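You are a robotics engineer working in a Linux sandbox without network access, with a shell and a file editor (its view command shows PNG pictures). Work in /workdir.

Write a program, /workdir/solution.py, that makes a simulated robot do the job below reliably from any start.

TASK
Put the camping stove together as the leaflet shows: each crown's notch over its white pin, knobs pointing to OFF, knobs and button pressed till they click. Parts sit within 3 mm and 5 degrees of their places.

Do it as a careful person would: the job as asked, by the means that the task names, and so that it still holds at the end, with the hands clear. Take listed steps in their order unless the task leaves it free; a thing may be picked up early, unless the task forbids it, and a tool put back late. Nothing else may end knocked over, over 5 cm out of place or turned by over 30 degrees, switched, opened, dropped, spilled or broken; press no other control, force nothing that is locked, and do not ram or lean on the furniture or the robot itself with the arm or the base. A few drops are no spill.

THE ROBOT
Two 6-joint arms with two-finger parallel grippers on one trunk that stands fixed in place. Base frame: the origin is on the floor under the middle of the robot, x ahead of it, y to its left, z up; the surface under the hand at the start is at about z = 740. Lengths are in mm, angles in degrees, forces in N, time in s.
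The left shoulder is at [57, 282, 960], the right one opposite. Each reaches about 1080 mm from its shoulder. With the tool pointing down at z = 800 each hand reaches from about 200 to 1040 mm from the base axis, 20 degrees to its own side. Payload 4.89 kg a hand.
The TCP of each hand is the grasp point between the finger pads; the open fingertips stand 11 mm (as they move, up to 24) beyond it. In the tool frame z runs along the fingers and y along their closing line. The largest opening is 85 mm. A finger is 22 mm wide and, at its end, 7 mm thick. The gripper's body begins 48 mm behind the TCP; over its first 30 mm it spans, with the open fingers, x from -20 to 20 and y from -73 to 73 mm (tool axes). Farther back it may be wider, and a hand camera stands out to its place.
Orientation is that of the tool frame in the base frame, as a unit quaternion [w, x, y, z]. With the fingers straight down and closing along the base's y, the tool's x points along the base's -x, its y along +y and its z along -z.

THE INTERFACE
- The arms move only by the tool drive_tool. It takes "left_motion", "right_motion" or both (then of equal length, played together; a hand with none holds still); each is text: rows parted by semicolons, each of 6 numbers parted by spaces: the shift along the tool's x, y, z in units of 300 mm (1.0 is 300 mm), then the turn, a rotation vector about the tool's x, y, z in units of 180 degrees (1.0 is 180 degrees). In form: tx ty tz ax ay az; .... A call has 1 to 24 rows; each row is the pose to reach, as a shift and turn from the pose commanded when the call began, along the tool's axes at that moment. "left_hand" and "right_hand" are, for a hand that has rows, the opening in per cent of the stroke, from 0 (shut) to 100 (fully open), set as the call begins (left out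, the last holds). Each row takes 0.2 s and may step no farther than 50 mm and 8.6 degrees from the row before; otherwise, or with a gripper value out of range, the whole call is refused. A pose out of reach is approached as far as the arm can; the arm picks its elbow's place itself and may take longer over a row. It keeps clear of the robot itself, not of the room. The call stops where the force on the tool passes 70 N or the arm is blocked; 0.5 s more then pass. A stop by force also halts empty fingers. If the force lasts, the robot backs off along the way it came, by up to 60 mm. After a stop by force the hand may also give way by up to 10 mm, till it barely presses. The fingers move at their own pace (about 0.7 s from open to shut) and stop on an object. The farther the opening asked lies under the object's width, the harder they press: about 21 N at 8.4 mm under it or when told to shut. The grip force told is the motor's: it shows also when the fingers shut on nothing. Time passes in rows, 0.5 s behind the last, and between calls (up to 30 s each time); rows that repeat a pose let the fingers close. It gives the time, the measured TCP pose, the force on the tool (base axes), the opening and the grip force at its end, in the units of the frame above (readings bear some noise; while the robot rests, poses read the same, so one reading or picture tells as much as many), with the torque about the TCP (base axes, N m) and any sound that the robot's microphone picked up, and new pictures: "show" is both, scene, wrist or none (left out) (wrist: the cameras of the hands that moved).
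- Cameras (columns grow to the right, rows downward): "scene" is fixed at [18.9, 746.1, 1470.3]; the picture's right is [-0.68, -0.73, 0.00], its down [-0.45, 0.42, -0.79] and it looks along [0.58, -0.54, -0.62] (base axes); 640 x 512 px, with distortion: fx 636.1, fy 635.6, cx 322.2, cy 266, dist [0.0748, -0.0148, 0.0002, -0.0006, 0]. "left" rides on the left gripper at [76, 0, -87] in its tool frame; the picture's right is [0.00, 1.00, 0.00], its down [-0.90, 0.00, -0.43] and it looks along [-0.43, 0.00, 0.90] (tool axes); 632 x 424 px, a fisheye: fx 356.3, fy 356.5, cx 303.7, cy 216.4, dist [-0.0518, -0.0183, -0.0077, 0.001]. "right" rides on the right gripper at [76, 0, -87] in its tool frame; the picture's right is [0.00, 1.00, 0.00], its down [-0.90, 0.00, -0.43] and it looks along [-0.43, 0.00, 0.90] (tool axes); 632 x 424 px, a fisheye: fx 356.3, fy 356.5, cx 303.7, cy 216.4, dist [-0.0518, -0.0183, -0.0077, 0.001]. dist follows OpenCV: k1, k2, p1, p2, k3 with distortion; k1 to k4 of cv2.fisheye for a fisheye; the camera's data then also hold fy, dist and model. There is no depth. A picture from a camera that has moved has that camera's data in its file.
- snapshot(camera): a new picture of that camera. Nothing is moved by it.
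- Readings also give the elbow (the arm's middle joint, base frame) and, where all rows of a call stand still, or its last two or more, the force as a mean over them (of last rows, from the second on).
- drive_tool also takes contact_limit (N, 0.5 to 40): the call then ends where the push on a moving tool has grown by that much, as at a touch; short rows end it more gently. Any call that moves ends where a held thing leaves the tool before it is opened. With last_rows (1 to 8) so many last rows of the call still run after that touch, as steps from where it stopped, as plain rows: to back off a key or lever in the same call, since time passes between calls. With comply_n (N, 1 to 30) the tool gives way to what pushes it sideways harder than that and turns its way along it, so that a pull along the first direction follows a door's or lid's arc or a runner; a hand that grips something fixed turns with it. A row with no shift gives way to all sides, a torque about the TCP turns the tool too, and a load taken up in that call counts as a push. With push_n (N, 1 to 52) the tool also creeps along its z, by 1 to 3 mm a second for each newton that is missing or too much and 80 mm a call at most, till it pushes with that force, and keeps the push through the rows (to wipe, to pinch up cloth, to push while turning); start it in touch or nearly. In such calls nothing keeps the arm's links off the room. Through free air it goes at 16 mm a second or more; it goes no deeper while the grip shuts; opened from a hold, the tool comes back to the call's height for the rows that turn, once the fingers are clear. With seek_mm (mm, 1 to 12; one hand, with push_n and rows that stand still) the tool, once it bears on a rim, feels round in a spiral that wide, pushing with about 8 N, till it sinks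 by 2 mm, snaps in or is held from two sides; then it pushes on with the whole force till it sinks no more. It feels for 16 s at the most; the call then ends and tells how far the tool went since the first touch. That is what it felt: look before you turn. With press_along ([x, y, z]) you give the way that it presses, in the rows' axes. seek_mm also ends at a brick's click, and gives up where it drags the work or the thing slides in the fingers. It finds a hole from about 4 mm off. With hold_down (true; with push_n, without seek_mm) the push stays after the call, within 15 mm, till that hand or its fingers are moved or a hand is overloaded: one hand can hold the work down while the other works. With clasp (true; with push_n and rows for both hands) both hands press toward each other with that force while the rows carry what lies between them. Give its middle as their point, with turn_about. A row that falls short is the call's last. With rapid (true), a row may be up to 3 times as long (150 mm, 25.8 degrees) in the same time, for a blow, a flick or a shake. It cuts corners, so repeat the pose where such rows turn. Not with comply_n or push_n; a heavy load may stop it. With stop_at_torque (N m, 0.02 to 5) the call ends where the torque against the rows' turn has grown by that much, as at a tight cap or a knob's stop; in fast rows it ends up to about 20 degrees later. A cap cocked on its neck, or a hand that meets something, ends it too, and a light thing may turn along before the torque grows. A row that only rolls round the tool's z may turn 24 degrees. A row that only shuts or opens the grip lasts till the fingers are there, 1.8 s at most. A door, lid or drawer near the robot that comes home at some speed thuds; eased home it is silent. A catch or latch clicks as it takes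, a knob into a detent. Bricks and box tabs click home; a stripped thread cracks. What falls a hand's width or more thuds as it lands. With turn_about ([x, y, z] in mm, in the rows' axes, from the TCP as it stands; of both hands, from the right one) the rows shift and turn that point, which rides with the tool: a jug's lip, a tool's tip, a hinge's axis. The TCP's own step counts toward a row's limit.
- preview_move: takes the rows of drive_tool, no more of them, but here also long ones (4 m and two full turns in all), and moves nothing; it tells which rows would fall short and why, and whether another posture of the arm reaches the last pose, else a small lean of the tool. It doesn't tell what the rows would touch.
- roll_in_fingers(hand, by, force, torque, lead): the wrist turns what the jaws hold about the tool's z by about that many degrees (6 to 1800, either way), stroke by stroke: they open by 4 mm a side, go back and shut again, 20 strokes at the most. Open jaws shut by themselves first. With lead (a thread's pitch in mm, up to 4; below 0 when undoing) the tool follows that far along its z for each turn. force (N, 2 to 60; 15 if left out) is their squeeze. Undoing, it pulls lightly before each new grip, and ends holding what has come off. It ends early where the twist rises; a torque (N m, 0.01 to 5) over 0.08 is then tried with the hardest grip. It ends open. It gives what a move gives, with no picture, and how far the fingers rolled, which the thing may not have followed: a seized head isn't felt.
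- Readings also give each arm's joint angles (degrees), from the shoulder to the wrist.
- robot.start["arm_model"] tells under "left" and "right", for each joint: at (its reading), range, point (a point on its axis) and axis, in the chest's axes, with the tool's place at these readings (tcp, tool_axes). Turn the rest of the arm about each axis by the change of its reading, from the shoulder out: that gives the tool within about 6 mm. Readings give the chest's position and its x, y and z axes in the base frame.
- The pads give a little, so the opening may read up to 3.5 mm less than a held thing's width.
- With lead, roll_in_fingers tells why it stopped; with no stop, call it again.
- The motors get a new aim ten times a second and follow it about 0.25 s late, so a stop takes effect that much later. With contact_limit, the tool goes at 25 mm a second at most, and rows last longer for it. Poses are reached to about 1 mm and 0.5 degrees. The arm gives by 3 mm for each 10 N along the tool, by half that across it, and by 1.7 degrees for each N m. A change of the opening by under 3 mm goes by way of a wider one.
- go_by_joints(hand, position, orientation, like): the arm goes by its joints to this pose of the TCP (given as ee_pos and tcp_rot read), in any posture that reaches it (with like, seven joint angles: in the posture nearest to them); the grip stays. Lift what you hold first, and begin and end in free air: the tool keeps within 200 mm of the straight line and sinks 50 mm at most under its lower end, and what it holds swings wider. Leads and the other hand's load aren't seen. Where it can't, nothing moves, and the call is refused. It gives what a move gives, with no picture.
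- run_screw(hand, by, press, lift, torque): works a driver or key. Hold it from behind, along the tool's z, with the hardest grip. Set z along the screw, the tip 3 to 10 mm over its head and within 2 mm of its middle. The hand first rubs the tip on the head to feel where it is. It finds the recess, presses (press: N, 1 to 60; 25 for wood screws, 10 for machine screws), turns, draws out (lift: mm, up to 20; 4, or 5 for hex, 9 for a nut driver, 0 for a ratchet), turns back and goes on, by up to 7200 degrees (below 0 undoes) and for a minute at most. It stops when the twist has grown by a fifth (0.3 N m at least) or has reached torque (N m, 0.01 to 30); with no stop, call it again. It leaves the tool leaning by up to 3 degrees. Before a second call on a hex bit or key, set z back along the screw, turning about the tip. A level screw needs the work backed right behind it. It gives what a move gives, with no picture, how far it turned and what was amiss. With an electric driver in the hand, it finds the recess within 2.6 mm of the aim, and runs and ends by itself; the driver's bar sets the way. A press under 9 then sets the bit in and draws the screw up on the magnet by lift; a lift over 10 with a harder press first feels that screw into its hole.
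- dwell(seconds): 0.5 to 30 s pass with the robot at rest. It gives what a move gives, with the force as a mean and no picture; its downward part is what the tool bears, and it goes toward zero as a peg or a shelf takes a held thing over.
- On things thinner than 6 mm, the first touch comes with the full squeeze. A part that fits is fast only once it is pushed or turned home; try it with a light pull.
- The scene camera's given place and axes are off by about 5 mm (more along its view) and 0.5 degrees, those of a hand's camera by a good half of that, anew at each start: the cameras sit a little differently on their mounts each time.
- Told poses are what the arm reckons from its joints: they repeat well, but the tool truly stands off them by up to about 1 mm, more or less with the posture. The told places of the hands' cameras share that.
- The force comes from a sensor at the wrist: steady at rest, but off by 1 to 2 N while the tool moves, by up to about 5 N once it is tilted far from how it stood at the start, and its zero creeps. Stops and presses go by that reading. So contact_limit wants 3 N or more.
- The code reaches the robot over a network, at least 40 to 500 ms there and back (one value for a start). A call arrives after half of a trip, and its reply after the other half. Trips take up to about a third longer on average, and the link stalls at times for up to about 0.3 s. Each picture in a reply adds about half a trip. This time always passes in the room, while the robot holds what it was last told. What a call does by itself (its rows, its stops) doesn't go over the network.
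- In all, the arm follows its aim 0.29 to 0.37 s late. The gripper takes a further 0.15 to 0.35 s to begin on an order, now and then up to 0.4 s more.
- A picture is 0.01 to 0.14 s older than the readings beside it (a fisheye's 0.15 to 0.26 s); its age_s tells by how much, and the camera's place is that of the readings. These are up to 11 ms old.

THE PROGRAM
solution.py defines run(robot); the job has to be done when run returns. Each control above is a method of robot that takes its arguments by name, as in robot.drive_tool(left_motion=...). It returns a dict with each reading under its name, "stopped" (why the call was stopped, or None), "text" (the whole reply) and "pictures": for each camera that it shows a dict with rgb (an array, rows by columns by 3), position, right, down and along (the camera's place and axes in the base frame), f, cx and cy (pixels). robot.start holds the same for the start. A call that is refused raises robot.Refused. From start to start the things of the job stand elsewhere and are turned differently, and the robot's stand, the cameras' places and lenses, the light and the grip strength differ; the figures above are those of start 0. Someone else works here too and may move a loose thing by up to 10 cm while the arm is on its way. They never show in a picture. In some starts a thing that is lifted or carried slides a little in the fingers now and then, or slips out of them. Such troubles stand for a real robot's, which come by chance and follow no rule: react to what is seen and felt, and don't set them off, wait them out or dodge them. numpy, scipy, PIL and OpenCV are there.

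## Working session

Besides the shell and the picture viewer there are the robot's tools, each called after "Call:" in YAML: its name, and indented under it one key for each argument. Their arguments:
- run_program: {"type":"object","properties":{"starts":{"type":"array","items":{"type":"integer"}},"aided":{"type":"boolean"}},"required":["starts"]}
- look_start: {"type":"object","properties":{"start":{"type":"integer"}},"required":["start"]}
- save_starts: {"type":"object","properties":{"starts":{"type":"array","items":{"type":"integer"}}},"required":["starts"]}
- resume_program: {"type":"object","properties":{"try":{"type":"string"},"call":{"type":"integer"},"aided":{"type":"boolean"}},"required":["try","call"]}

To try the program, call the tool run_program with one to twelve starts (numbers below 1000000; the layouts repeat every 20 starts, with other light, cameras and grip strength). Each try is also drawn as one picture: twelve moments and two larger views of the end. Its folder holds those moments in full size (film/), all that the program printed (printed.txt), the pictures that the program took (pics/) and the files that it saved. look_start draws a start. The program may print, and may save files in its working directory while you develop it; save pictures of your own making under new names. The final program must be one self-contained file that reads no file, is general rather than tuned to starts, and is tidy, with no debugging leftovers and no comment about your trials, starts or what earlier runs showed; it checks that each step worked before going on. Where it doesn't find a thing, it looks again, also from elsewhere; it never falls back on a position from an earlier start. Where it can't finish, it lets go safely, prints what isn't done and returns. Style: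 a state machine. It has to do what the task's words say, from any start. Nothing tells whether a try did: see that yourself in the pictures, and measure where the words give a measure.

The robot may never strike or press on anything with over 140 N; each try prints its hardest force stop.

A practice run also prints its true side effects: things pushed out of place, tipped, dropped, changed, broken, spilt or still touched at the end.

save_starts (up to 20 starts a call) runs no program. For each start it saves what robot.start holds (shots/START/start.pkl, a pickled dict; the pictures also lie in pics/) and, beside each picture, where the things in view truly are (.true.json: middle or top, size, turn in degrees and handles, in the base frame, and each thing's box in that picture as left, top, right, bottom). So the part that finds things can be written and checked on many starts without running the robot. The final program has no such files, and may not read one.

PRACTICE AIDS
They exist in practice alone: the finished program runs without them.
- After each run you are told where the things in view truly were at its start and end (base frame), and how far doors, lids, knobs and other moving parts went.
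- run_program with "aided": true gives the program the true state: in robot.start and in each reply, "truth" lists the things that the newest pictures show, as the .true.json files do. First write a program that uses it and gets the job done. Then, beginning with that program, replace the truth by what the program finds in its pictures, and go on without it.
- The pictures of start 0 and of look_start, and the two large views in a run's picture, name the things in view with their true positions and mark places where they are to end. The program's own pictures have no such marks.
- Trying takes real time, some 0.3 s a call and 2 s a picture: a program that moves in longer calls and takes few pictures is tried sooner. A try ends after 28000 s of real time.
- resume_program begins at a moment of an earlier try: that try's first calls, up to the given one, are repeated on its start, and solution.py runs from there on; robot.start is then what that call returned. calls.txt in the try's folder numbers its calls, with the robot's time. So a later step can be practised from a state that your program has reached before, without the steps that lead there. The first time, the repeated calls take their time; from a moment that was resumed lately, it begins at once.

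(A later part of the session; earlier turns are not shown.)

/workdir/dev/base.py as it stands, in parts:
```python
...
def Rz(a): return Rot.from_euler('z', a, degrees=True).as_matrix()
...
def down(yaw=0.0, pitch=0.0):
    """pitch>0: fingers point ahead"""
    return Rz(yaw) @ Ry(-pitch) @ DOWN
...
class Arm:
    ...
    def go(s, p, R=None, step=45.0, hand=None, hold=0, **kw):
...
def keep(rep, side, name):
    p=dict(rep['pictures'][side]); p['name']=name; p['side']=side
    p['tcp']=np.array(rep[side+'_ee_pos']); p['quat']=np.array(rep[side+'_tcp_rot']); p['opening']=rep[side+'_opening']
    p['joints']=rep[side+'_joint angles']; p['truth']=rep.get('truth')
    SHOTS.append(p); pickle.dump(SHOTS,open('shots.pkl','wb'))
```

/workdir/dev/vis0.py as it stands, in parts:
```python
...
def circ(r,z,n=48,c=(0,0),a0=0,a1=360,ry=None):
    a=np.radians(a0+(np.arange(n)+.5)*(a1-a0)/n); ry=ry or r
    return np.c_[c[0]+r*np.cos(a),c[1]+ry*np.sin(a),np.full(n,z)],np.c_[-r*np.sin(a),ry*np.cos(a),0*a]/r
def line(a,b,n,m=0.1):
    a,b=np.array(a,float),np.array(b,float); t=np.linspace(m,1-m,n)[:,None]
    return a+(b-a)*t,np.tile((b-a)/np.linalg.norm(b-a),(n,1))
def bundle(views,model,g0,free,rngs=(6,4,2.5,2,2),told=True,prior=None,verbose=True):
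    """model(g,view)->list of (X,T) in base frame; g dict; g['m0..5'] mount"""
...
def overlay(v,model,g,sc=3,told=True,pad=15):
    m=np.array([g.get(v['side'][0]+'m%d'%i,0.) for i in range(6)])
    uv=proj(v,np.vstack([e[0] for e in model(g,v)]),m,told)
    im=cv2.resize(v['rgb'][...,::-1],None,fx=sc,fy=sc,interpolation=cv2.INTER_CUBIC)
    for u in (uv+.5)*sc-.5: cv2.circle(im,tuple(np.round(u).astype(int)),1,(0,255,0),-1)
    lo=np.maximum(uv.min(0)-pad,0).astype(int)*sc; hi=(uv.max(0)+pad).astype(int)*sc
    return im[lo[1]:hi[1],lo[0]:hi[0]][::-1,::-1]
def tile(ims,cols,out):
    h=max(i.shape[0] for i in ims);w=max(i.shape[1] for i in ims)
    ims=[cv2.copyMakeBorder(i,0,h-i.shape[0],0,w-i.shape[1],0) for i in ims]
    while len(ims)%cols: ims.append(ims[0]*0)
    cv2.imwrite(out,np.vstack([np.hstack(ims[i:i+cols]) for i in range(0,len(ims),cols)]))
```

View /workdir/dev/m.png

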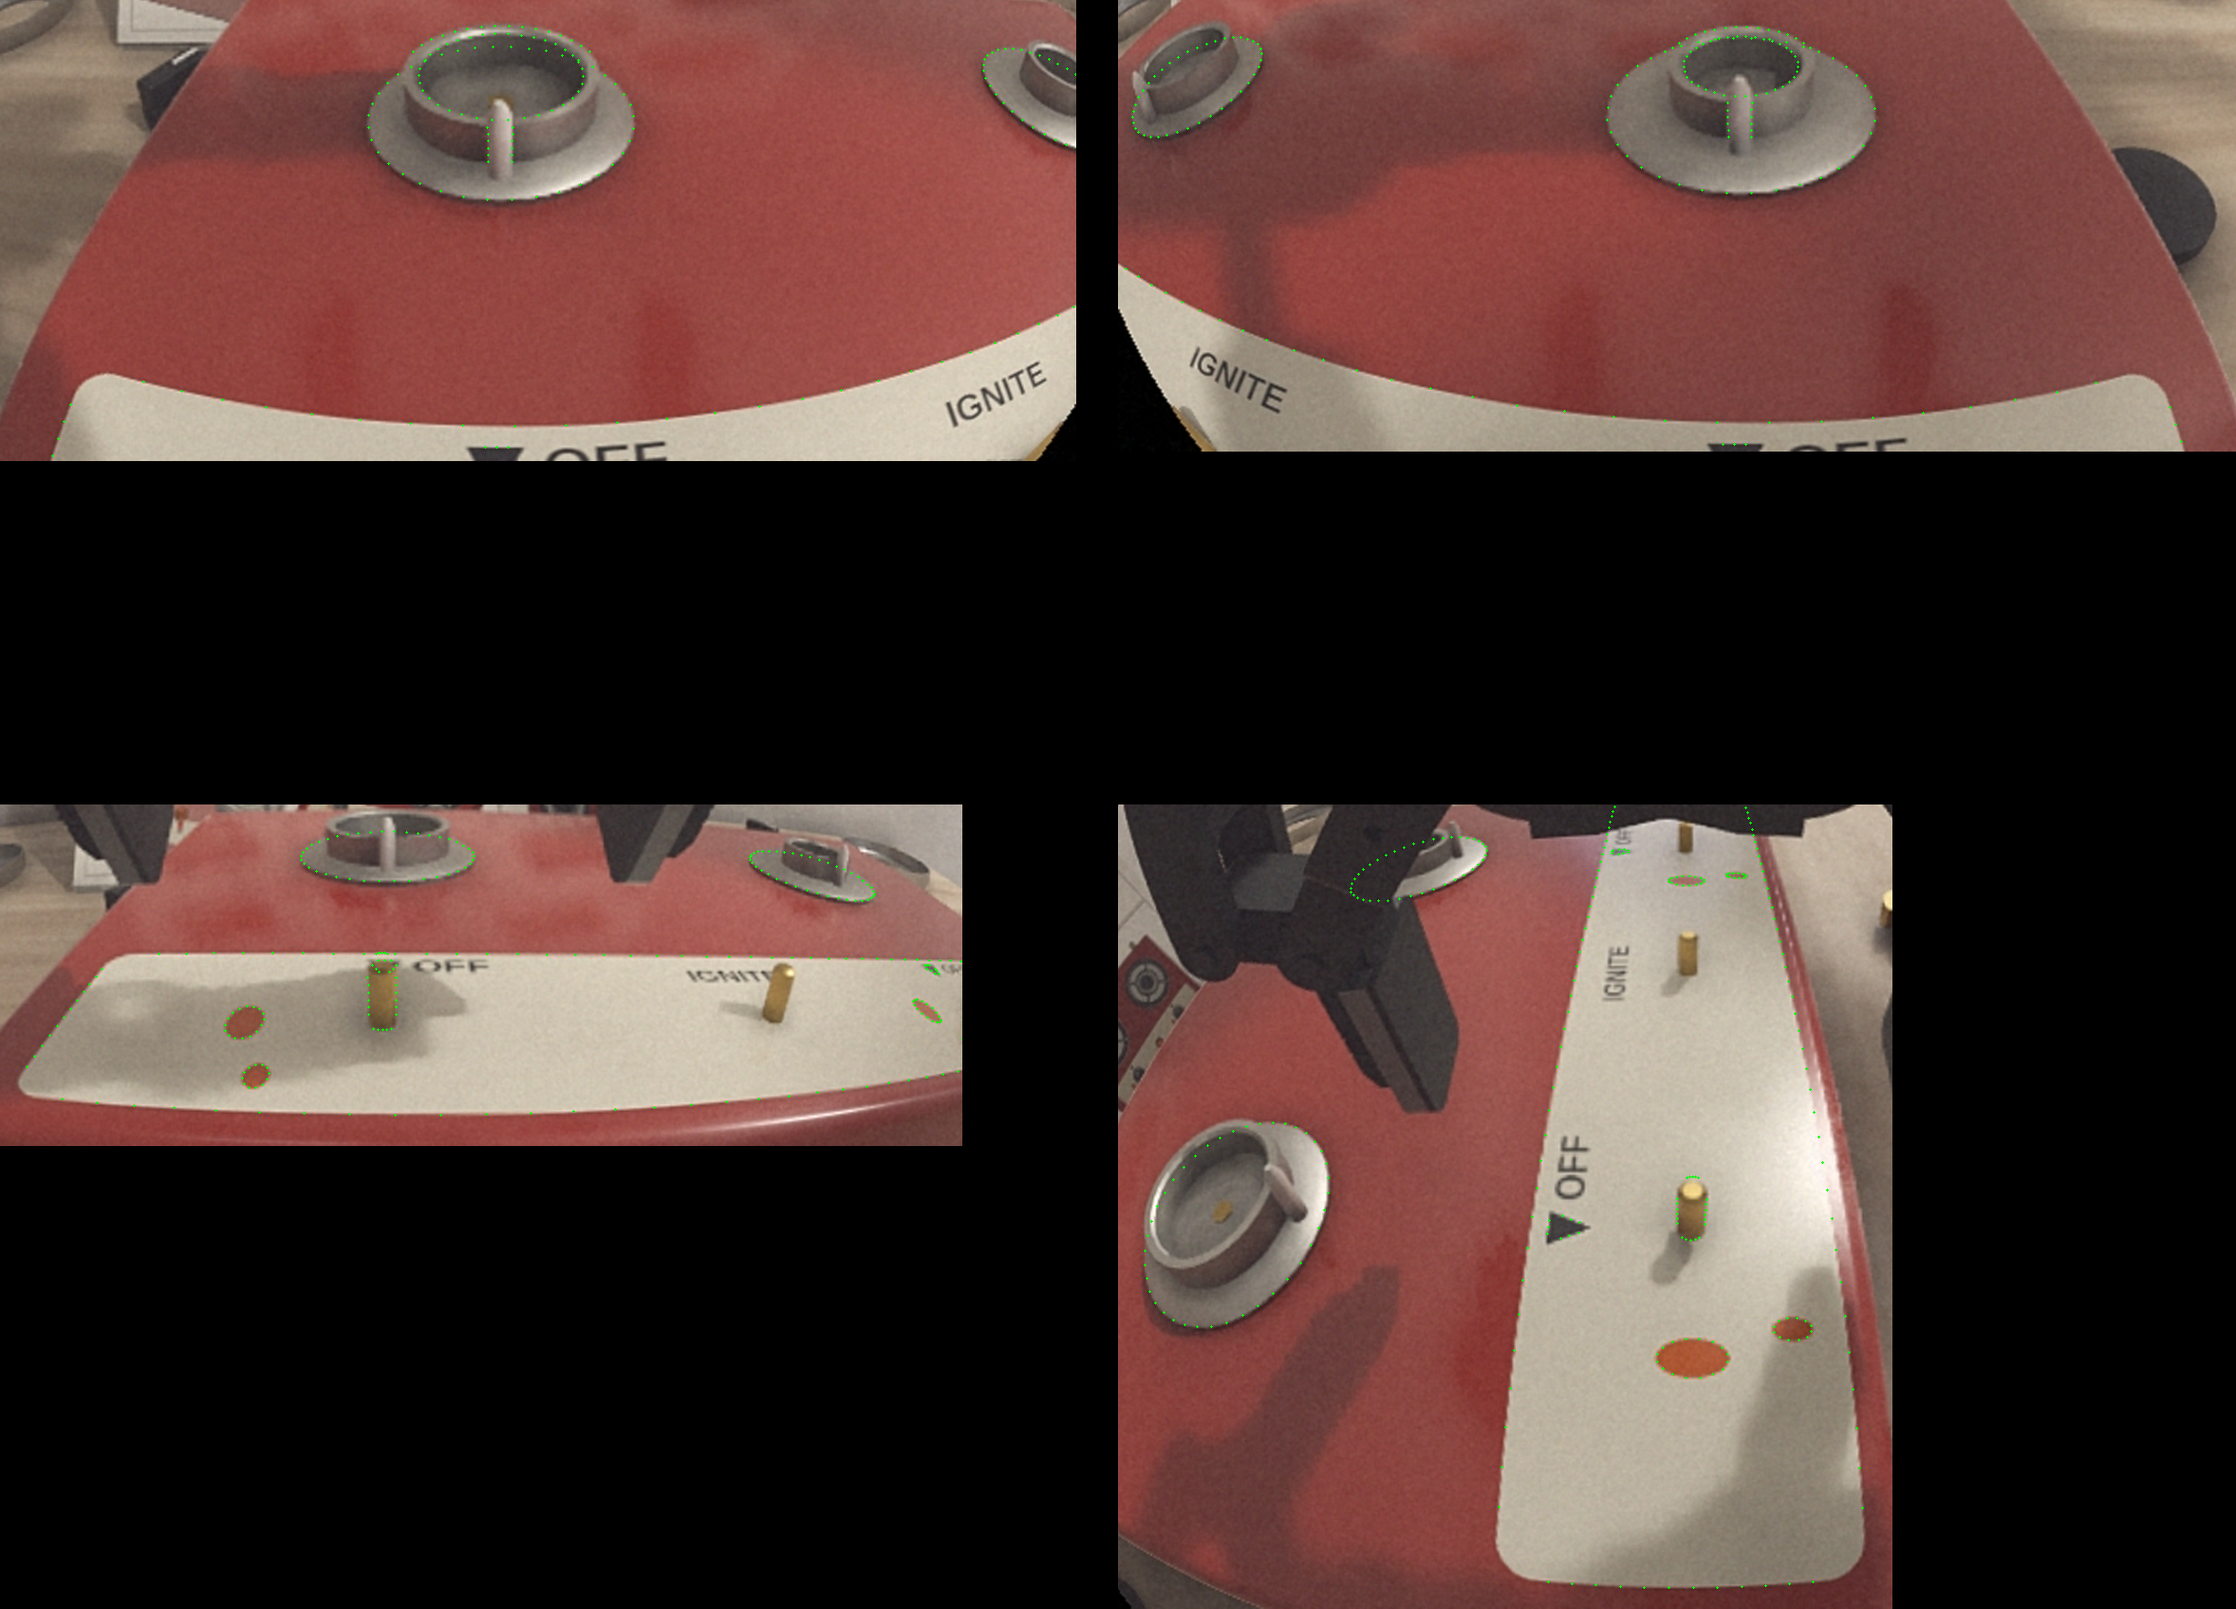

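```bash
cd /workdir/dev; cat > meas4.py <<'E'
from vis0 import *
import glob
S=pickle.load(open('/workdir/runs/005_start3/shots.pkl','rb'))
def load(f):
    p=json.load(open(f[:-4]+'.json')); p={k:(np.array(v) if isinstance(v,list) else v) for k,v in p.items()}
    p['rgb']=cv2.imread(f)[...,::-1].copy(); p['side']='left'; return p
F=sorted(glob.glob('/workdir/runs/004_start3/pics/*_left.png'))[1:]
O=[load(f) for f in F]
m=dict(lm0=0.11,lm1=-.24,lm2=-3.49,lm3=-.26,lm4=-.4,lm5=-.04)
def place(E,g):
    R=Rz(g['yaw']); o=np.array([g['x'],g['y'],740+g.get('dz',0)]); return [(X@R.T+o,T@R.T) for X,T in E]
def cam(g,v):
    c=Rz(g['yaw']).T@(v['position']-np.array([g['x'],g['y'],740])); return c,np.degrees(np.arctan2(c[1],c[0])),np.hypot(c[0],c[1])
def near(r,z,g,v,n=20,half=None):
    c,a,d=cam(g,v)
    if d<r+8: return []
    h=half or np.degrees(np.arccos(r/d))*.9; return [circ(r,z,n,a0=a-h,a1=a+h)]
def far(r,z,g,v,n=20,half=80):
    c,a,d=cam(g,v); return [circ(r,z,n,a0=a+180-half,a1=a+180+half)]
def crown(g,v):
    E=[circ(g['R'],g['H'],48,a0=15,a1=345),circ(g['ri'],g['H'],36)]+near(g['R'],g['z0'],g,v)
    if cam(g,v)[2]>120: E+=near(g['rs'],0,g,v,8,35)
    if cam(g,v)[2]<10: E+=[line((g['R']-.5,s*g['nw'],g['H']),(g['nr'],s*g['nw'],g['H']),3,.25) for s in (1,-1)]+[line((g['nr'],g['nw'],g['H']),(g['nr'],-g['nw'],g['H']),4,.2)]
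    return place(E,g)
ims=[]
V=[O[11],O[12],S[15],S[16]]
g=bundle(V,crown,dict(m,x=403,y=181,yaw=-146,R=28.5,H=21,ri=19,z0=8,rs=18,nw=5.5,nr=22),['x','y','yaw','R','H','ri','z0','rs','nw','nr'],rngs=(5,3,2))
ims+=[overlay(v,crown,g) for v in V]
def cover(g,v):
    E=[circ(g['R'],g['H'],48)]+near(g['R'],g['z0'],g,v)
    if cam(g,v)[2]>120: E+=near(g['rs'],0,g,v,8,45)
    return place(E,g)
V=[O[13],O[14],S[17],S[18]]
g=bundle(V,cover,dict(m,x=498,y=257,yaw=0,R=23,H=12.5,z0=6,rs=12),['x','y','R','H','z0','rs'],rngs=(5,3,2))
ims+=[overlay(v,cover,g) for v in V]
def knob(g,v):
    H=g['H'];w=g['w']
    E=far(g['R'],g['h'],g,v,30,100)+near(g['R'],0,g,v)+[line((g['a'],s*w,H),(-g['b'],s*w,H),10) for s in (1,-1)]+[line((g['a'],w,H),(g['a'],-w,H),4,.2),line((-g['b'],w,H),(-g['b'],-w,H),4,.2)]
    E+=[line((g['m0'],s*g['mw'],H),(g['m1'],s*g['mw'],H),6) for s in (1,-1)]+[line((g[k],g['mw'],H),(g[k],-g['mw'],H),2,.3) for k in ('m0','m1')]
    return place(E,g)
V=[O[15],O[16]]
g=bundle(V,knob,dict(m,x=704,y=213,yaw=-26,R=16.5,H=27,h=11,w=5.5,a=17,b=15,m0=2,m1=15,mw=1.5),['x','y','yaw','R','h','w','a','b','m0','m1','mw'],rngs=(3,2,1.5))
ims+=[overlay(v,knob,g) for v in V]
V=[S[25],S[26]]
g=bundle(V,knob,dict(g,x=888,y=-255,yaw=198),['x','y','yaw','rm0','rm1','rm2'],rngs=(9,6,3),prior={'rm0':.2,'rm1':.2,'rm2':.2})
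g=bundle(V,knob,g,['x','y','yaw','R','h','w','a','b','m0','m1','mw'],rngs=(3,2,1.5))
ims+=[overlay(v,knob,g) for v in V]
tile(ims,4,'m.png')
ims=[]
def dish(g,v):
    E=[circ(g['R'],g['H'],60),circ(g['Ri'],g['H'],60),circ(g['rh'],g['t'],48)]+near(g['Rb'],g['zb'],g,v)
    return place(E,g)
V=[O[19],O[20],S[21],S[22]]
g=bundle(V,dish,dict(m,x=806,y=409,yaw=0,R=55,H=16,Ri=53,rh=33.5,t=2,Rb=52,zb=1),['x','y','R','H','Ri','rh','t','Rb','zb'],rngs=(3,2,1.5))
ims+=[overlay(v,dish,g,2) for v in V]
def supp(g,v):
    E=[circ(g['R'],g['h'],60),circ(g['Ri'],g['h'],60)]+near(g['R'],0,g,v)+far(g['Ri'],0,g,v)
    c=cam(g,v)[0]
    for k in range(4):
        R=Rz(90*k); H=g['H'];w=g['w']; cc=R.T@c
        F=[line((g['a'],s*w,H),(g['b'],s*w,H),8) for s in (1,-1)]+[line((g[k],w,H),(g[k],-w,H),2,.3) for k in 'ab']
        if abs(cc[1])>30:
            s=np.sign(cc[1]); F+=[line((g['a'],s*w,g['zb']),(g['c'],s*w,g['zb']),6),line((g['c'],s*w,g['zb']),(g['c'],s*w,12),6),line((g['b'],s*w,H),(g['b'],s*w,12),6)]
        E+=[(X@R.T,T@R.T) for X,T in F]
    return place(E,g)
V=[O[17],O[18],S[19],S[20]]
g=bundle(V,supp,dict(m,x=605,y=421,yaw=47,R=64,Ri=57,h=7,H=50,w=2,a=26,b=64,zb=40,c=54),['x','y','yaw','R','Ri','h','H','w','a','b','zb','c'],rngs=(4,3,2,1.5))
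ims+=[overlay(v,supp,g,2) for v in V]
tile(ims,4,'m2.png')
E
time python3 meas4.py
```

```text
median res 0.324 372
{'x': 402.27, 'y': 180.75, 'yaw': -145.67, 'R': 28.99, 'H': 21.3, 'ri': 20.33, 'z0': 9.38, 'rs': 14.81, 'nw': 4.86, 'nr': 20.49}
median res 0.195 225
{'x': 496.39, 'y': 256.6, 'R': 22.92, 'H': 13.01, 'z0': 6.61, 'rs': 10.97}
median res 0.33 146
{'x': 702.98, 'y': 212.6, 'yaw': -26.1, 'R': 17.5, 'h': 11.74, 'w': 5.59, 'a': 15.67, 'b': 15.3, 'm0': 1.78, 'm1': 15.69, 'mw': 1.4}
median res 0.534 176
{'x': 889.99, 'y': -257.07, 'yaw': 196.01, 'rm0': 0.63, 'rm1': -1.92, 'rm2': -3.23}
median res 0.372 173
{'x': 889.7, 'y': -257.27, 'yaw': 195.78, 'R': 17.12, 'h': 12.9, 'w': 6.38, 'a': 15.29, 'b': 16.41, 'm0': 1.29, 'm1': 15.35, 'mw': 1.48}
median res 0.27 656
{'x': 805.02, 'y': 408.63, 'R': 53.81, 'H': 16.25, 'Ri': 53.81, 'rh': 33.43, 't': 3.37, 'Rb': 52.92, 'zb': 4.8}
median res 0.476 787
{'x': 603.75, 'y': 420.33, 'yaw': 47.37, 'R': 64.87, 'Ri': 57.5, 'h': 8.5, 'H': 50.38, 'w': 2.0, 'a': 26.46, 'b': 65.43, 'zb': 40.5, 'c': 53.76}
real	0m5.196s
user	0m6.987s
sys	0m0.318s
```

View /workdir/dev/m.png

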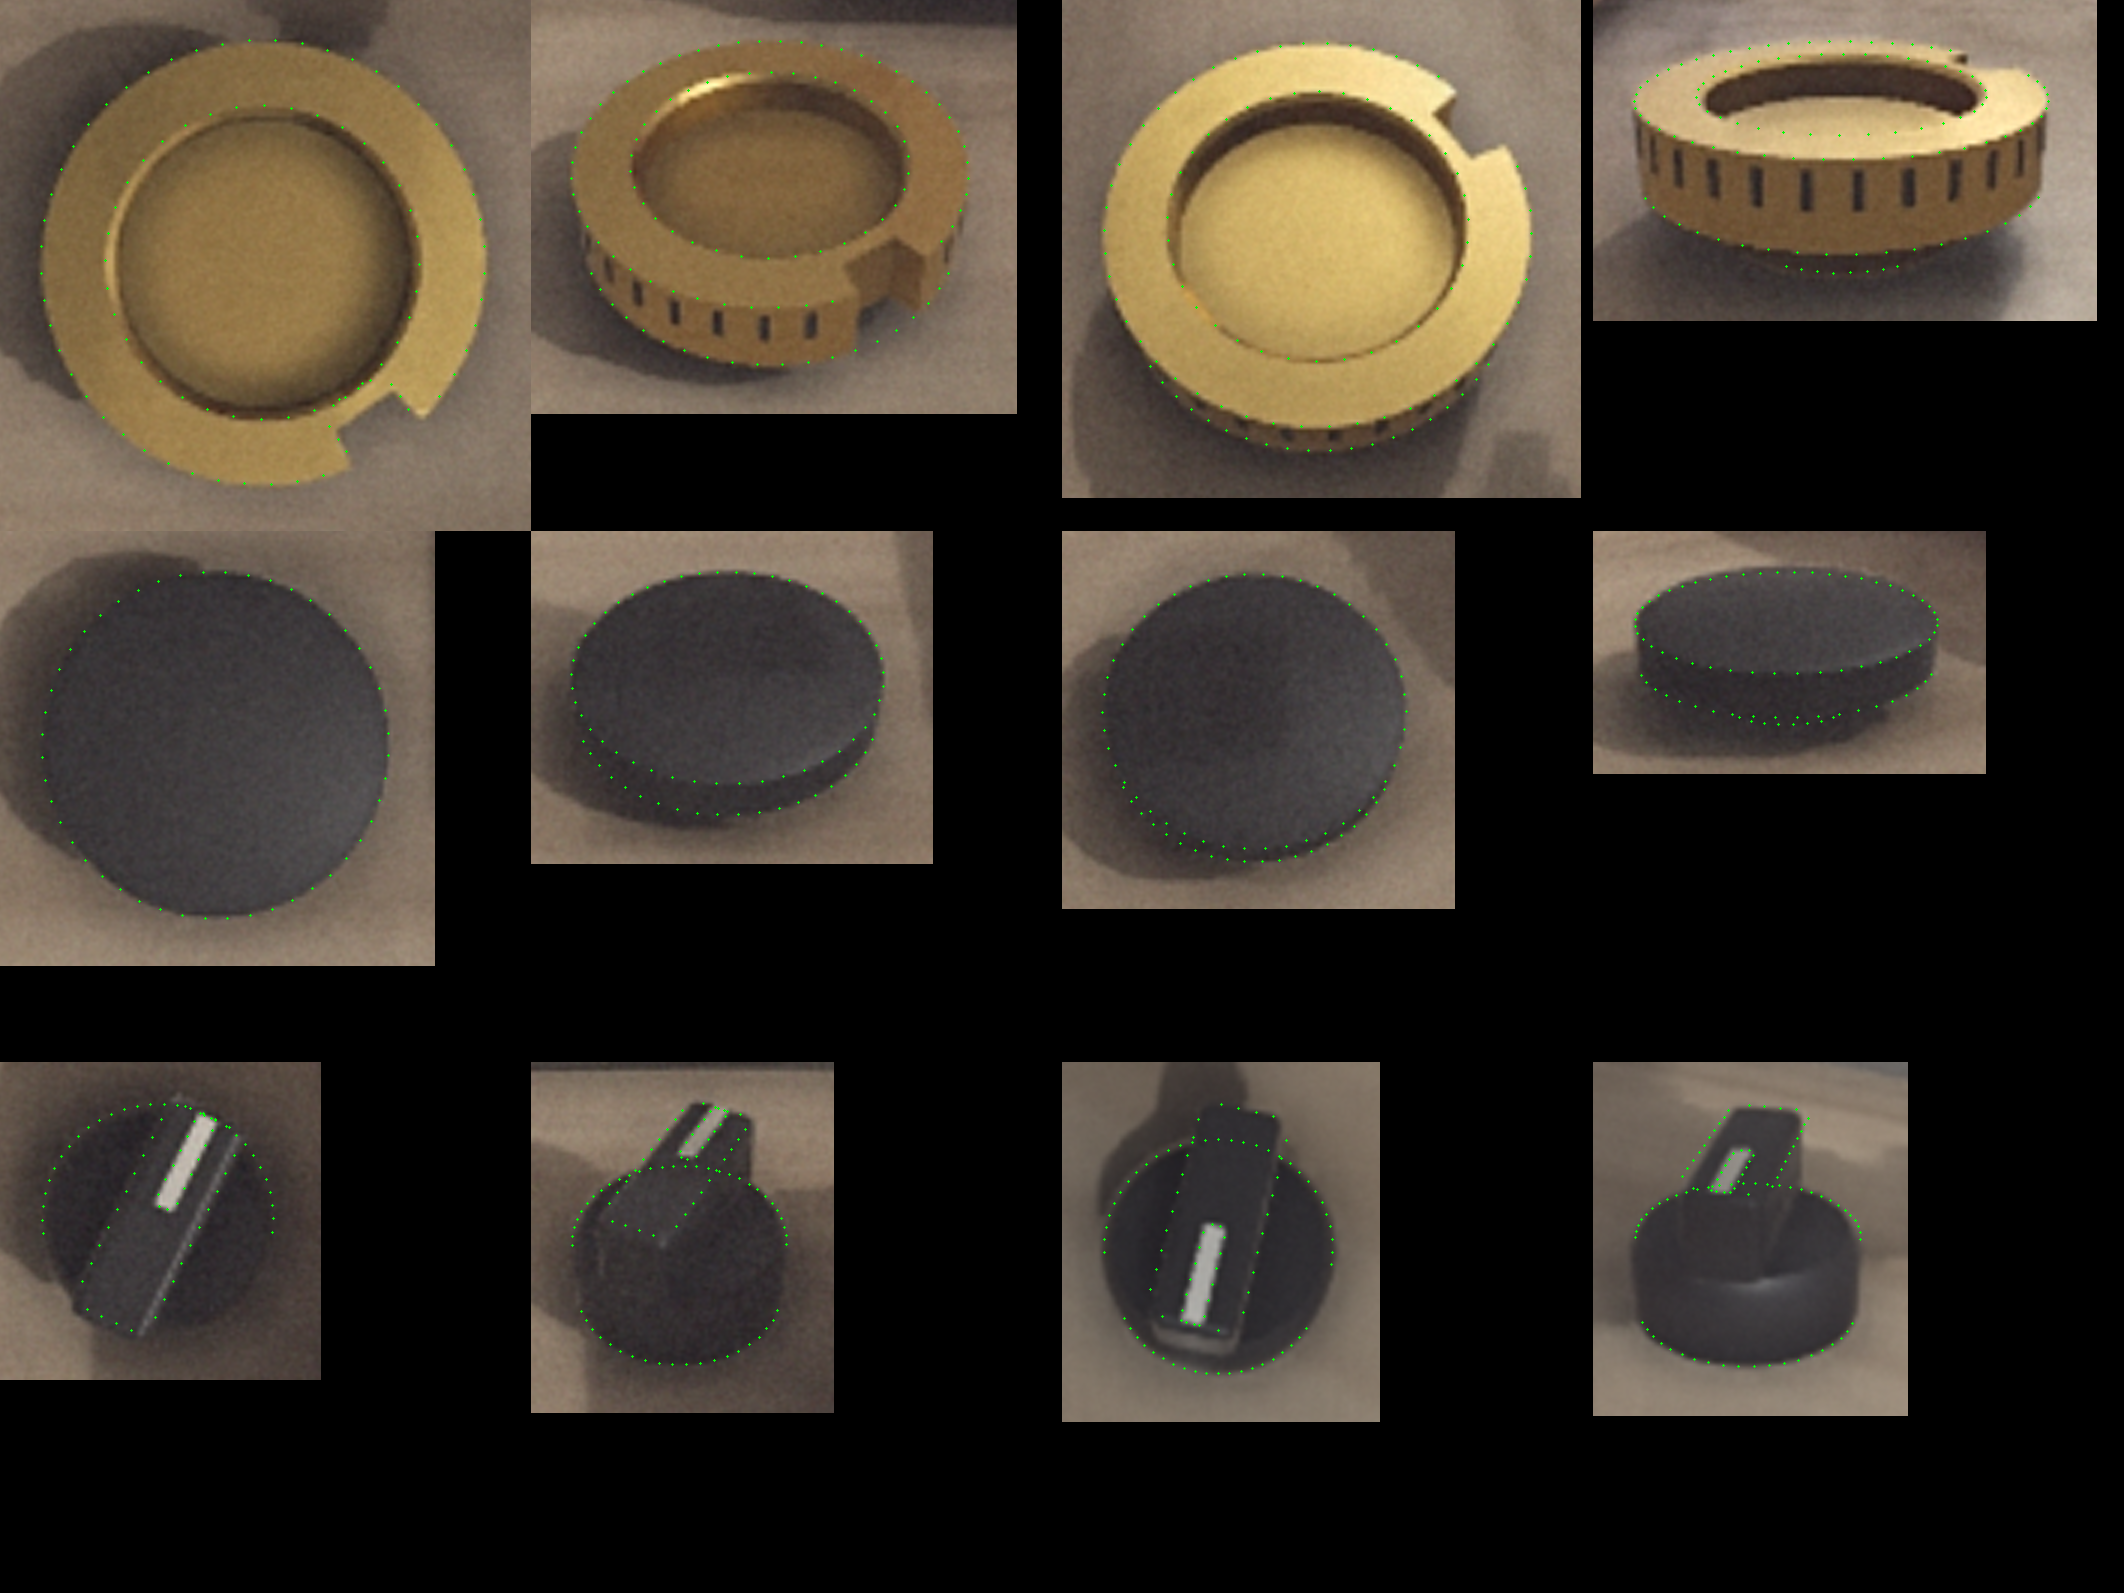

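View /workdir/dev/m2.png

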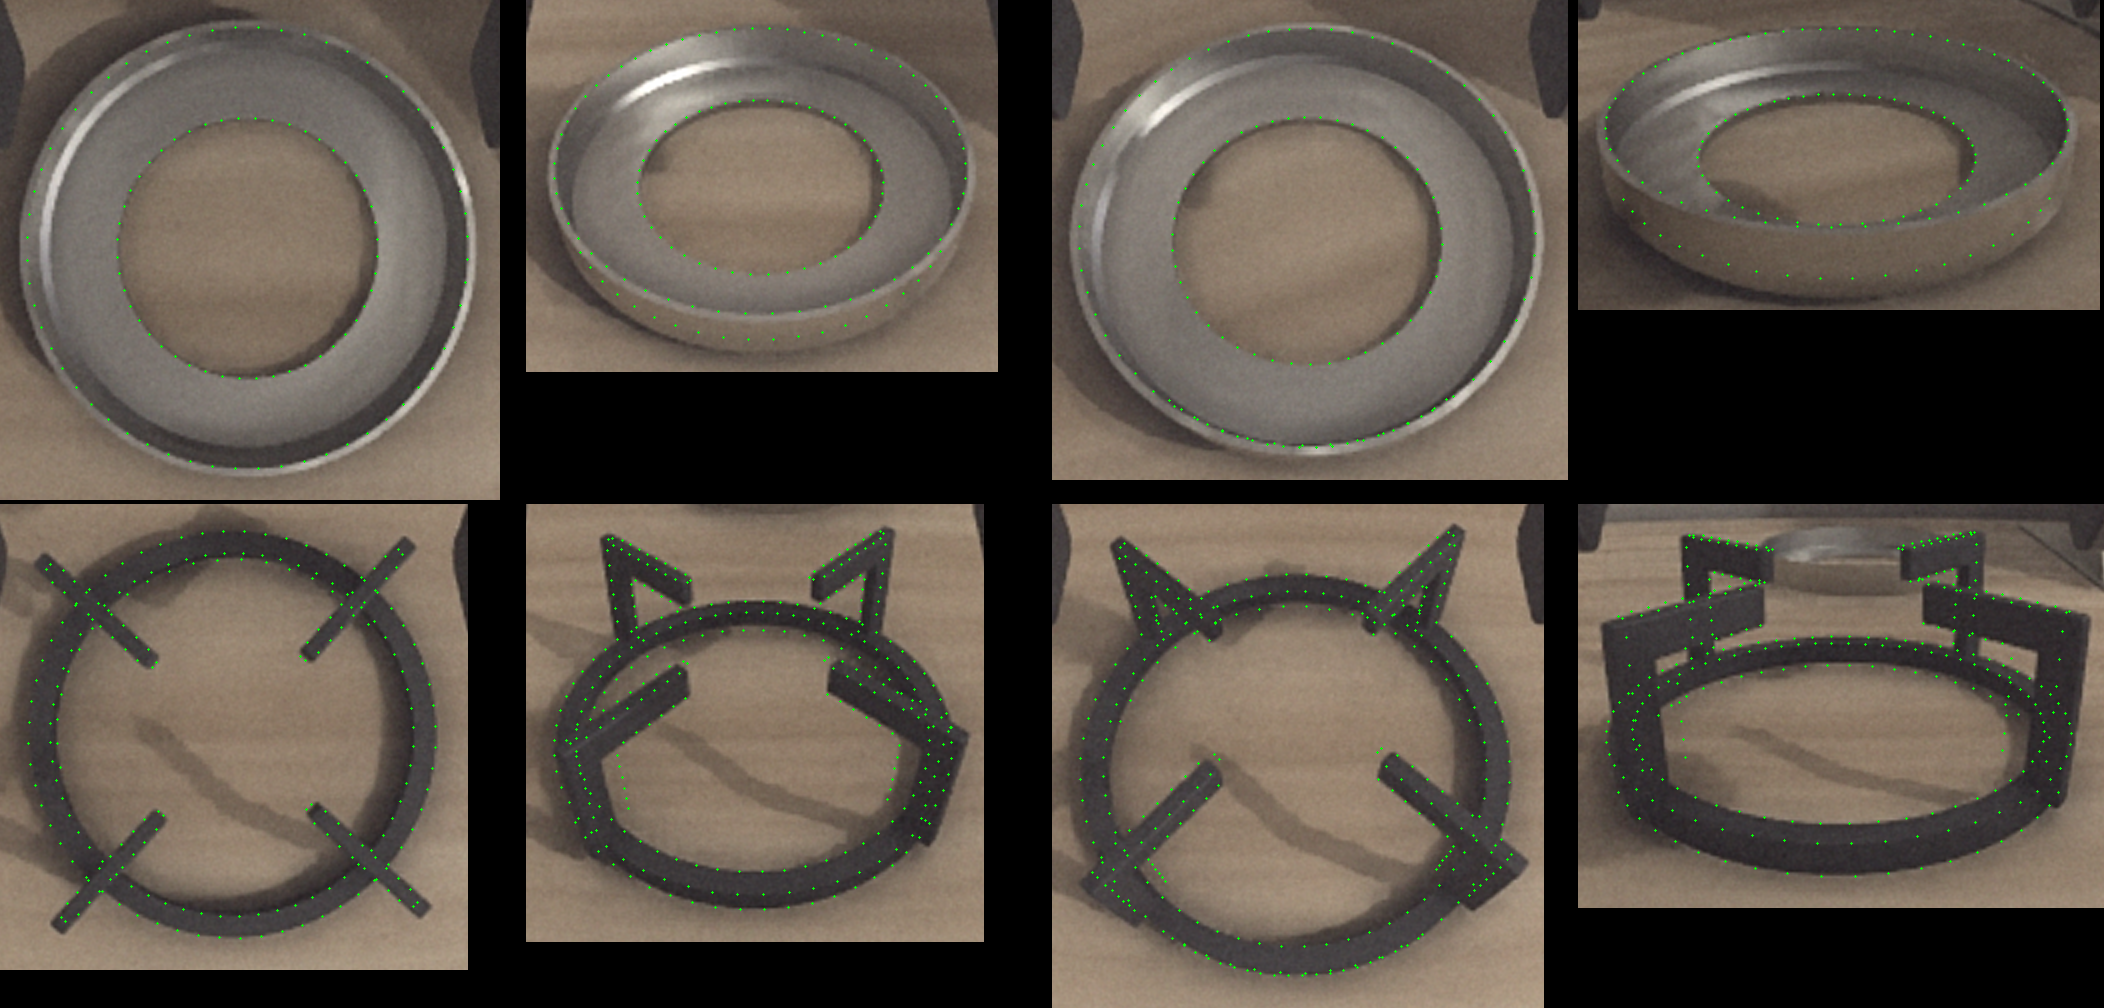

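```bash
cd /workdir; cat > dev/ex4.py <<'E'
def tip(w): return 11+np.sqrt(57.5**2-(37-(85-w)/2)**2)-44
def u(a): return np.array([np.cos(np.radians(a)),np.sin(np.radians(a)),0])
def rep_line(A,tag):
    r=A.last; s=A.side
    extra=[l for l in r['text'].split('\n') if not l.startswith(('left','right','chest','clock'))]
    print(tag,np.round(A.mp,1),'F',r[s+'_ft_force'],r.get(s+'_mean force'),'M',r[s+'_moment'],'open',r[s+'_opening'],r[s+'_grip_force'],r['stopped'],extra)
def tr(A,name,near):
    t=[t for t in A.last['truth'] if t['name']==name]
    t=min(t,key=lambda t:np.linalg.norm(np.array(t['centre'][:2])-near[:2]))
    print('   truth',t['centre'],t['yaw'],t['tilt'],t['foot_top_z'])
def shot(A,name):
    rep=A.go(A.p,hold=1,show='wrist'); keep(rep,A.side,name)
def do(A,name,c,gy,off,tz,w,pre,dest,dy,seat,press=False):
    c=np.array(c+[740.]); dest=np.array(dest+[802.])
    print('==',name)
    R=down(gy); p=c+Rz(gy)@np.array(off+[0])+[0,0,tz+tip(w)]
    A.go([p[0],p[1],920],R,hand=pre/.85)
    A.go(p+[0,0,55]); shot(A,name+' pre')
    A.go(p+[0,0,15]); A.go(p,step=5,hold=1,contact_limit=6); rep_line(A,'down')
    A.go(p,hand=0,hold=4); rep_line(A,'shut'); shot(A,name+' shut')
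    A.go(p+[0,0,30],step=15); A.go([p[0],p[1],920],hold=2); rep_line(A,'lift'); shot(A,name+' lift'); tr(A,name,c)
    q=dest+Rz(dy)@np.array(off+[0])+[0,0,seat+tz+tip(w)]
    A.go([q[0],q[1],920],down(dy)); A.go(q+[0,0,40]); shot(A,name+' hover'); tr(A,name,dest); rep_line(A,'hover')
    A.go(q+[0,0,22],hold=2); rep_line(A,'low')
    A.go(q+[0,0,-6],step=2,contact_limit=5); rep_line(A,'seat'); print('   above plan',np.round(A.mp-q,1))
    shot(A,name+' seat'); tr(A,name,dest); rep_line(A,'rest')
    if press:
        for k in range(9):
            A.go(A.p+[0,0,-2],step=1,hold=3); rep_line(A,'press')
            if abs(A.F[2])>38: break
        A.go(A.p+[0,0,abs(A.F[2])*.3],step=2,hold=1); rep_line(A,'eased')
    A.go(A.p,hand=min(100,(w+14)/.85),hold=4); rep_line(A,'open')
    A.go(A.p+[0,0,50],step=20); shot(A,name+' done'); tr(A,name,dest)
    A.go([A.p[0],A.p[1],940])
def run(robot):
    L, Rr = Arm(robot, 'left'), Arm(robot, 'right')
    bl,br=[619.3,74.5],[618.,-115.5]
    Rr.go([500,-500,1050])
    do(L,'drip dish',[805.5,409],0,[0,54],6,2,24,bl,0,0)
    do(L,'large burner crown',[402.5,181],34,[0,0],10,57,85,bl,0,5)
    L.go([500,450,1000])
    do(Rr,'drip dish',[879,-421],0,[0,-54],6,2,24,br,0,0)
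    do(Rr,'small burner crown',[371,-151],25,[0,0],10,45,75,br,180-0.001,5) if False else do(Rr,'small burner crown',[371,-151],-65,[0,0],10,45,75,br,90,5)
    Rr.go([500,-500,1000],down())
    do(L,'small burner cover',[497.5,257],0,[0,0],5,46,70,br,0,20)
    do(L,'pan support',[604.5,421],47,[-42,0],38,4,24,bl,45,0)
    do(L,'stove knob',[703.5,213],-26,[0,0],14,12,30,[499.3,75.3],0,2,True)
    L.go([500,450,1000])
    do(Rr,'igniter button',[833,-211],30,[0,0],6,21,40,[498.6,-19.7],30,2,True)
E
cat dev/base.py dev/ex4.py > solution.py
```

```text
(no output)
```

Call:
run_program:
  starts: [3]
  aided: true

```text
start 3: the program ran to its end; ended at 325 s after 184 calls; force stops 0; side effects: none; picture: runs/006_start3/film.png
truly, at the start (base frame, mm): camping stove middle [595.0, -20.0, 782.0], turned -90.0 degrees; drip dish middle [806.0, 409.0, 748.0], turned 86.0 degrees; pan support middle [605.0, 421.0, 765.0], turned -178.0 degrees; large burner crown middle [403.0, 181.0, 750.0], turned -56.0 degrees; large burner cover middle [629.0, -260.0, 747.0], turned 88.0 degrees; drip dish middle [879.0, -421.0, 748.0], turned 75.0 degrees; pan support middle [611.0, -427.0, 765.0], turned 146.0 degrees; small burner crown middle [371.0, -151.0, 750.0], turned 115.0 degrees; small burner cover middle [498.0, 257.0, 747.0], turned 90.0 degrees; stove knob middle [704.0, 213.0, 753.0], turned -116.0 degrees; stove knob middle [888.0, -255.0, 753.0], turned 108.0 degrees; igniter button middle [833.0, -211.0, 749.0], turned 117.0 degrees; stove leaflet middle [860.0, 72.0, 873.0], turned -90.0 degrees
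truly, at the end (base frame, mm): camping stove middle [595.0, -20.0, 782.0], turned -90.0 degrees; drip dish middle [620.0, 75.0, 810.0], turned 87.0 degrees; pan support middle [619.0, 74.0, 827.0], turned -180.0 degrees; large burner crown middle [620.0, 75.0, 817.0], turned -90.0 degrees; large burner cover middle [629.0, -260.0, 747.0], turned 88.0 degrees; drip dish middle [618.0, -116.0, 810.0], turned 75.0 degrees; pan support middle [611.0, -427.0, 765.0], turned 146.0 degrees; small burner crown middle [619.0, -116.0, 817.0], turned -90.0 degrees; small burner cover middle [619.0, -116.0, 829.0], turned 90.0 degrees; stove knob middle [500.0, 75.0, 817.0], turned -90.0 degrees; stove knob middle [888.0, -255.0, 753.0], turned 108.0 degrees; igniter button middle [500.0, -20.0, 813.0], turned 119.0 degrees; sprouting dome middle [518.0, 560.0, 758.0], turned 90.0 degrees; sprouting dome middle [593.0, 560.0, 758.0], turned 90.0 degrees; sprouting dome middle [518.0, 635.0, 758.0], turned 90.0 degrees; lamp post middle [708.0, 595.0, 831.0], turned -90.0 degrees
] M [-0.05, 0.02, 0.01] open 20.8 22.7 None []
lift [ 831.2 -210.7  919.6] F [0.5, -0.1, -0.3] [-0.22, 0.22, 0.16] M [0.0, 0.06, 0.0] open 20.8 23.1 None []
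   truth [832.0, -210.0, 899.0] 117.0 0 [890.0, 908.0]
   truth [497.0, -21.0, 854.0] 117.0 0 [845.0, 863.0]
hover [496.  -20.9 874.6] F [-0.1, 0.2, 0.6] [0.03, 0.19, 0.56] M [-0.03, -0.03, 0.01] open 20.8 22.6 None []
low [496.3 -20.7 856.9] F [0.3, 0.3, 0.4] [0.33, 0.45, 0.39] M [-0.06, 0.04, 0.0] open 20.8 22.7 None []
STOP stopped in row 8 (right hand): the force on the tool changed by as much as was asked; the commanded pose now lies on the row's line, as far along as the tool got
seat [496.4 -20.9 845.6] F [1.3, 1.5, 0.7] None M [-0.09, -0.05, 0.02] open 20.8 22.5 stopped in row 8 (right hand): the force on the tool changed by as much as was asked; the commanded pose now lies on the row's line, as far along as the tool got ["stopped in row 8 (right hand): the force on the tool changed by as much as was asked; the commanded pose now lies on the row's line, as far along as the tool got"]
   above plan [-2.2 -1.2 11.3]
   truth [497.0, -21.0, 825.0] 117.0 0 [816.0, 834.0]
rest [496.1 -21.2 845.9] F [0.0, 0.6, 0.5] [0.32, 0.65, 0.9] M [-0.09, -0.01, 0.02] open 20.8 22.8 None []
press [496.8 -20.7 844.8] F [2.5, 1.5, 3.3] [1.08, 0.84, 3.41] M [-0.02, -0.06, 0.03] open 20.8 22.9 None []
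press [497.4 -20.6 844. ] F [3.7, 2.1, 5.0] [3.5, 1.97, 5.33] M [0.03, -0.12, 0.03] open 20.8 23.4 None []
press [497.7 -20.5 843.1] F [4.1, 2.6, 7.6] [4.18, 1.82, 8.01] M [0.0, -0.11, 0.02] open 20.8 23.1 None []
press [497.8 -20.7 838.6] F [4.4, 3.3, 1.8] [4.9, 2.78, 2.75] M [-0.01, -0.15, 0.02] open 20.8 22.7 None []
press [497.8 -20.1 836.7] F [5.2, 1.9, 1.9] [5.48, 1.63, 2.5] M [-0.05, -0.21, 0.02] open 20.8 22.8 None []
press [498.2 -20.4 834.9] F [4.6, 3.4, 2.2] [4.6, 3.18, 2.61] M [-0.03, -0.13, 0.02] open 20.8 22.7 None []
press [498.  -20.2 833.9] F [5.6, 1.3, 3.1] [5.68, 1.53, 3.46] M [-0.01, -0.13, 0.0] open 20.8 22.5 None ['heard: snap']
press [498.  -20.2 833.8] F [4.4, 0.9, 8.4] [4.5, 0.81, 8.38] M [-0.12, -0.1, -0.01] open 20.8 22.9 None []
press [498.  -20.2 833.7] F [3.4, 0.0, 13.5] [3.37, 0.08, 13.24] M [-0.11, -0.05, -0.02] open 20.8 23.0 None []
eased [498.  -20.2 833.7] F [5.6, 1.2, 4.1] None M [-0.09, -0.09, 0.02] open 20.8 22.5 None []
open [498.1 -20.2 833.7] F [-0.2, 0.9, -0.1] [0.14, 0.65, 0.39] M [-0.13, -0.05, 0.02] open 35.5 0.0 None []
   truth [500.0, -20.0, 813.0] 119.0 0 [804.0, 822.0]
```

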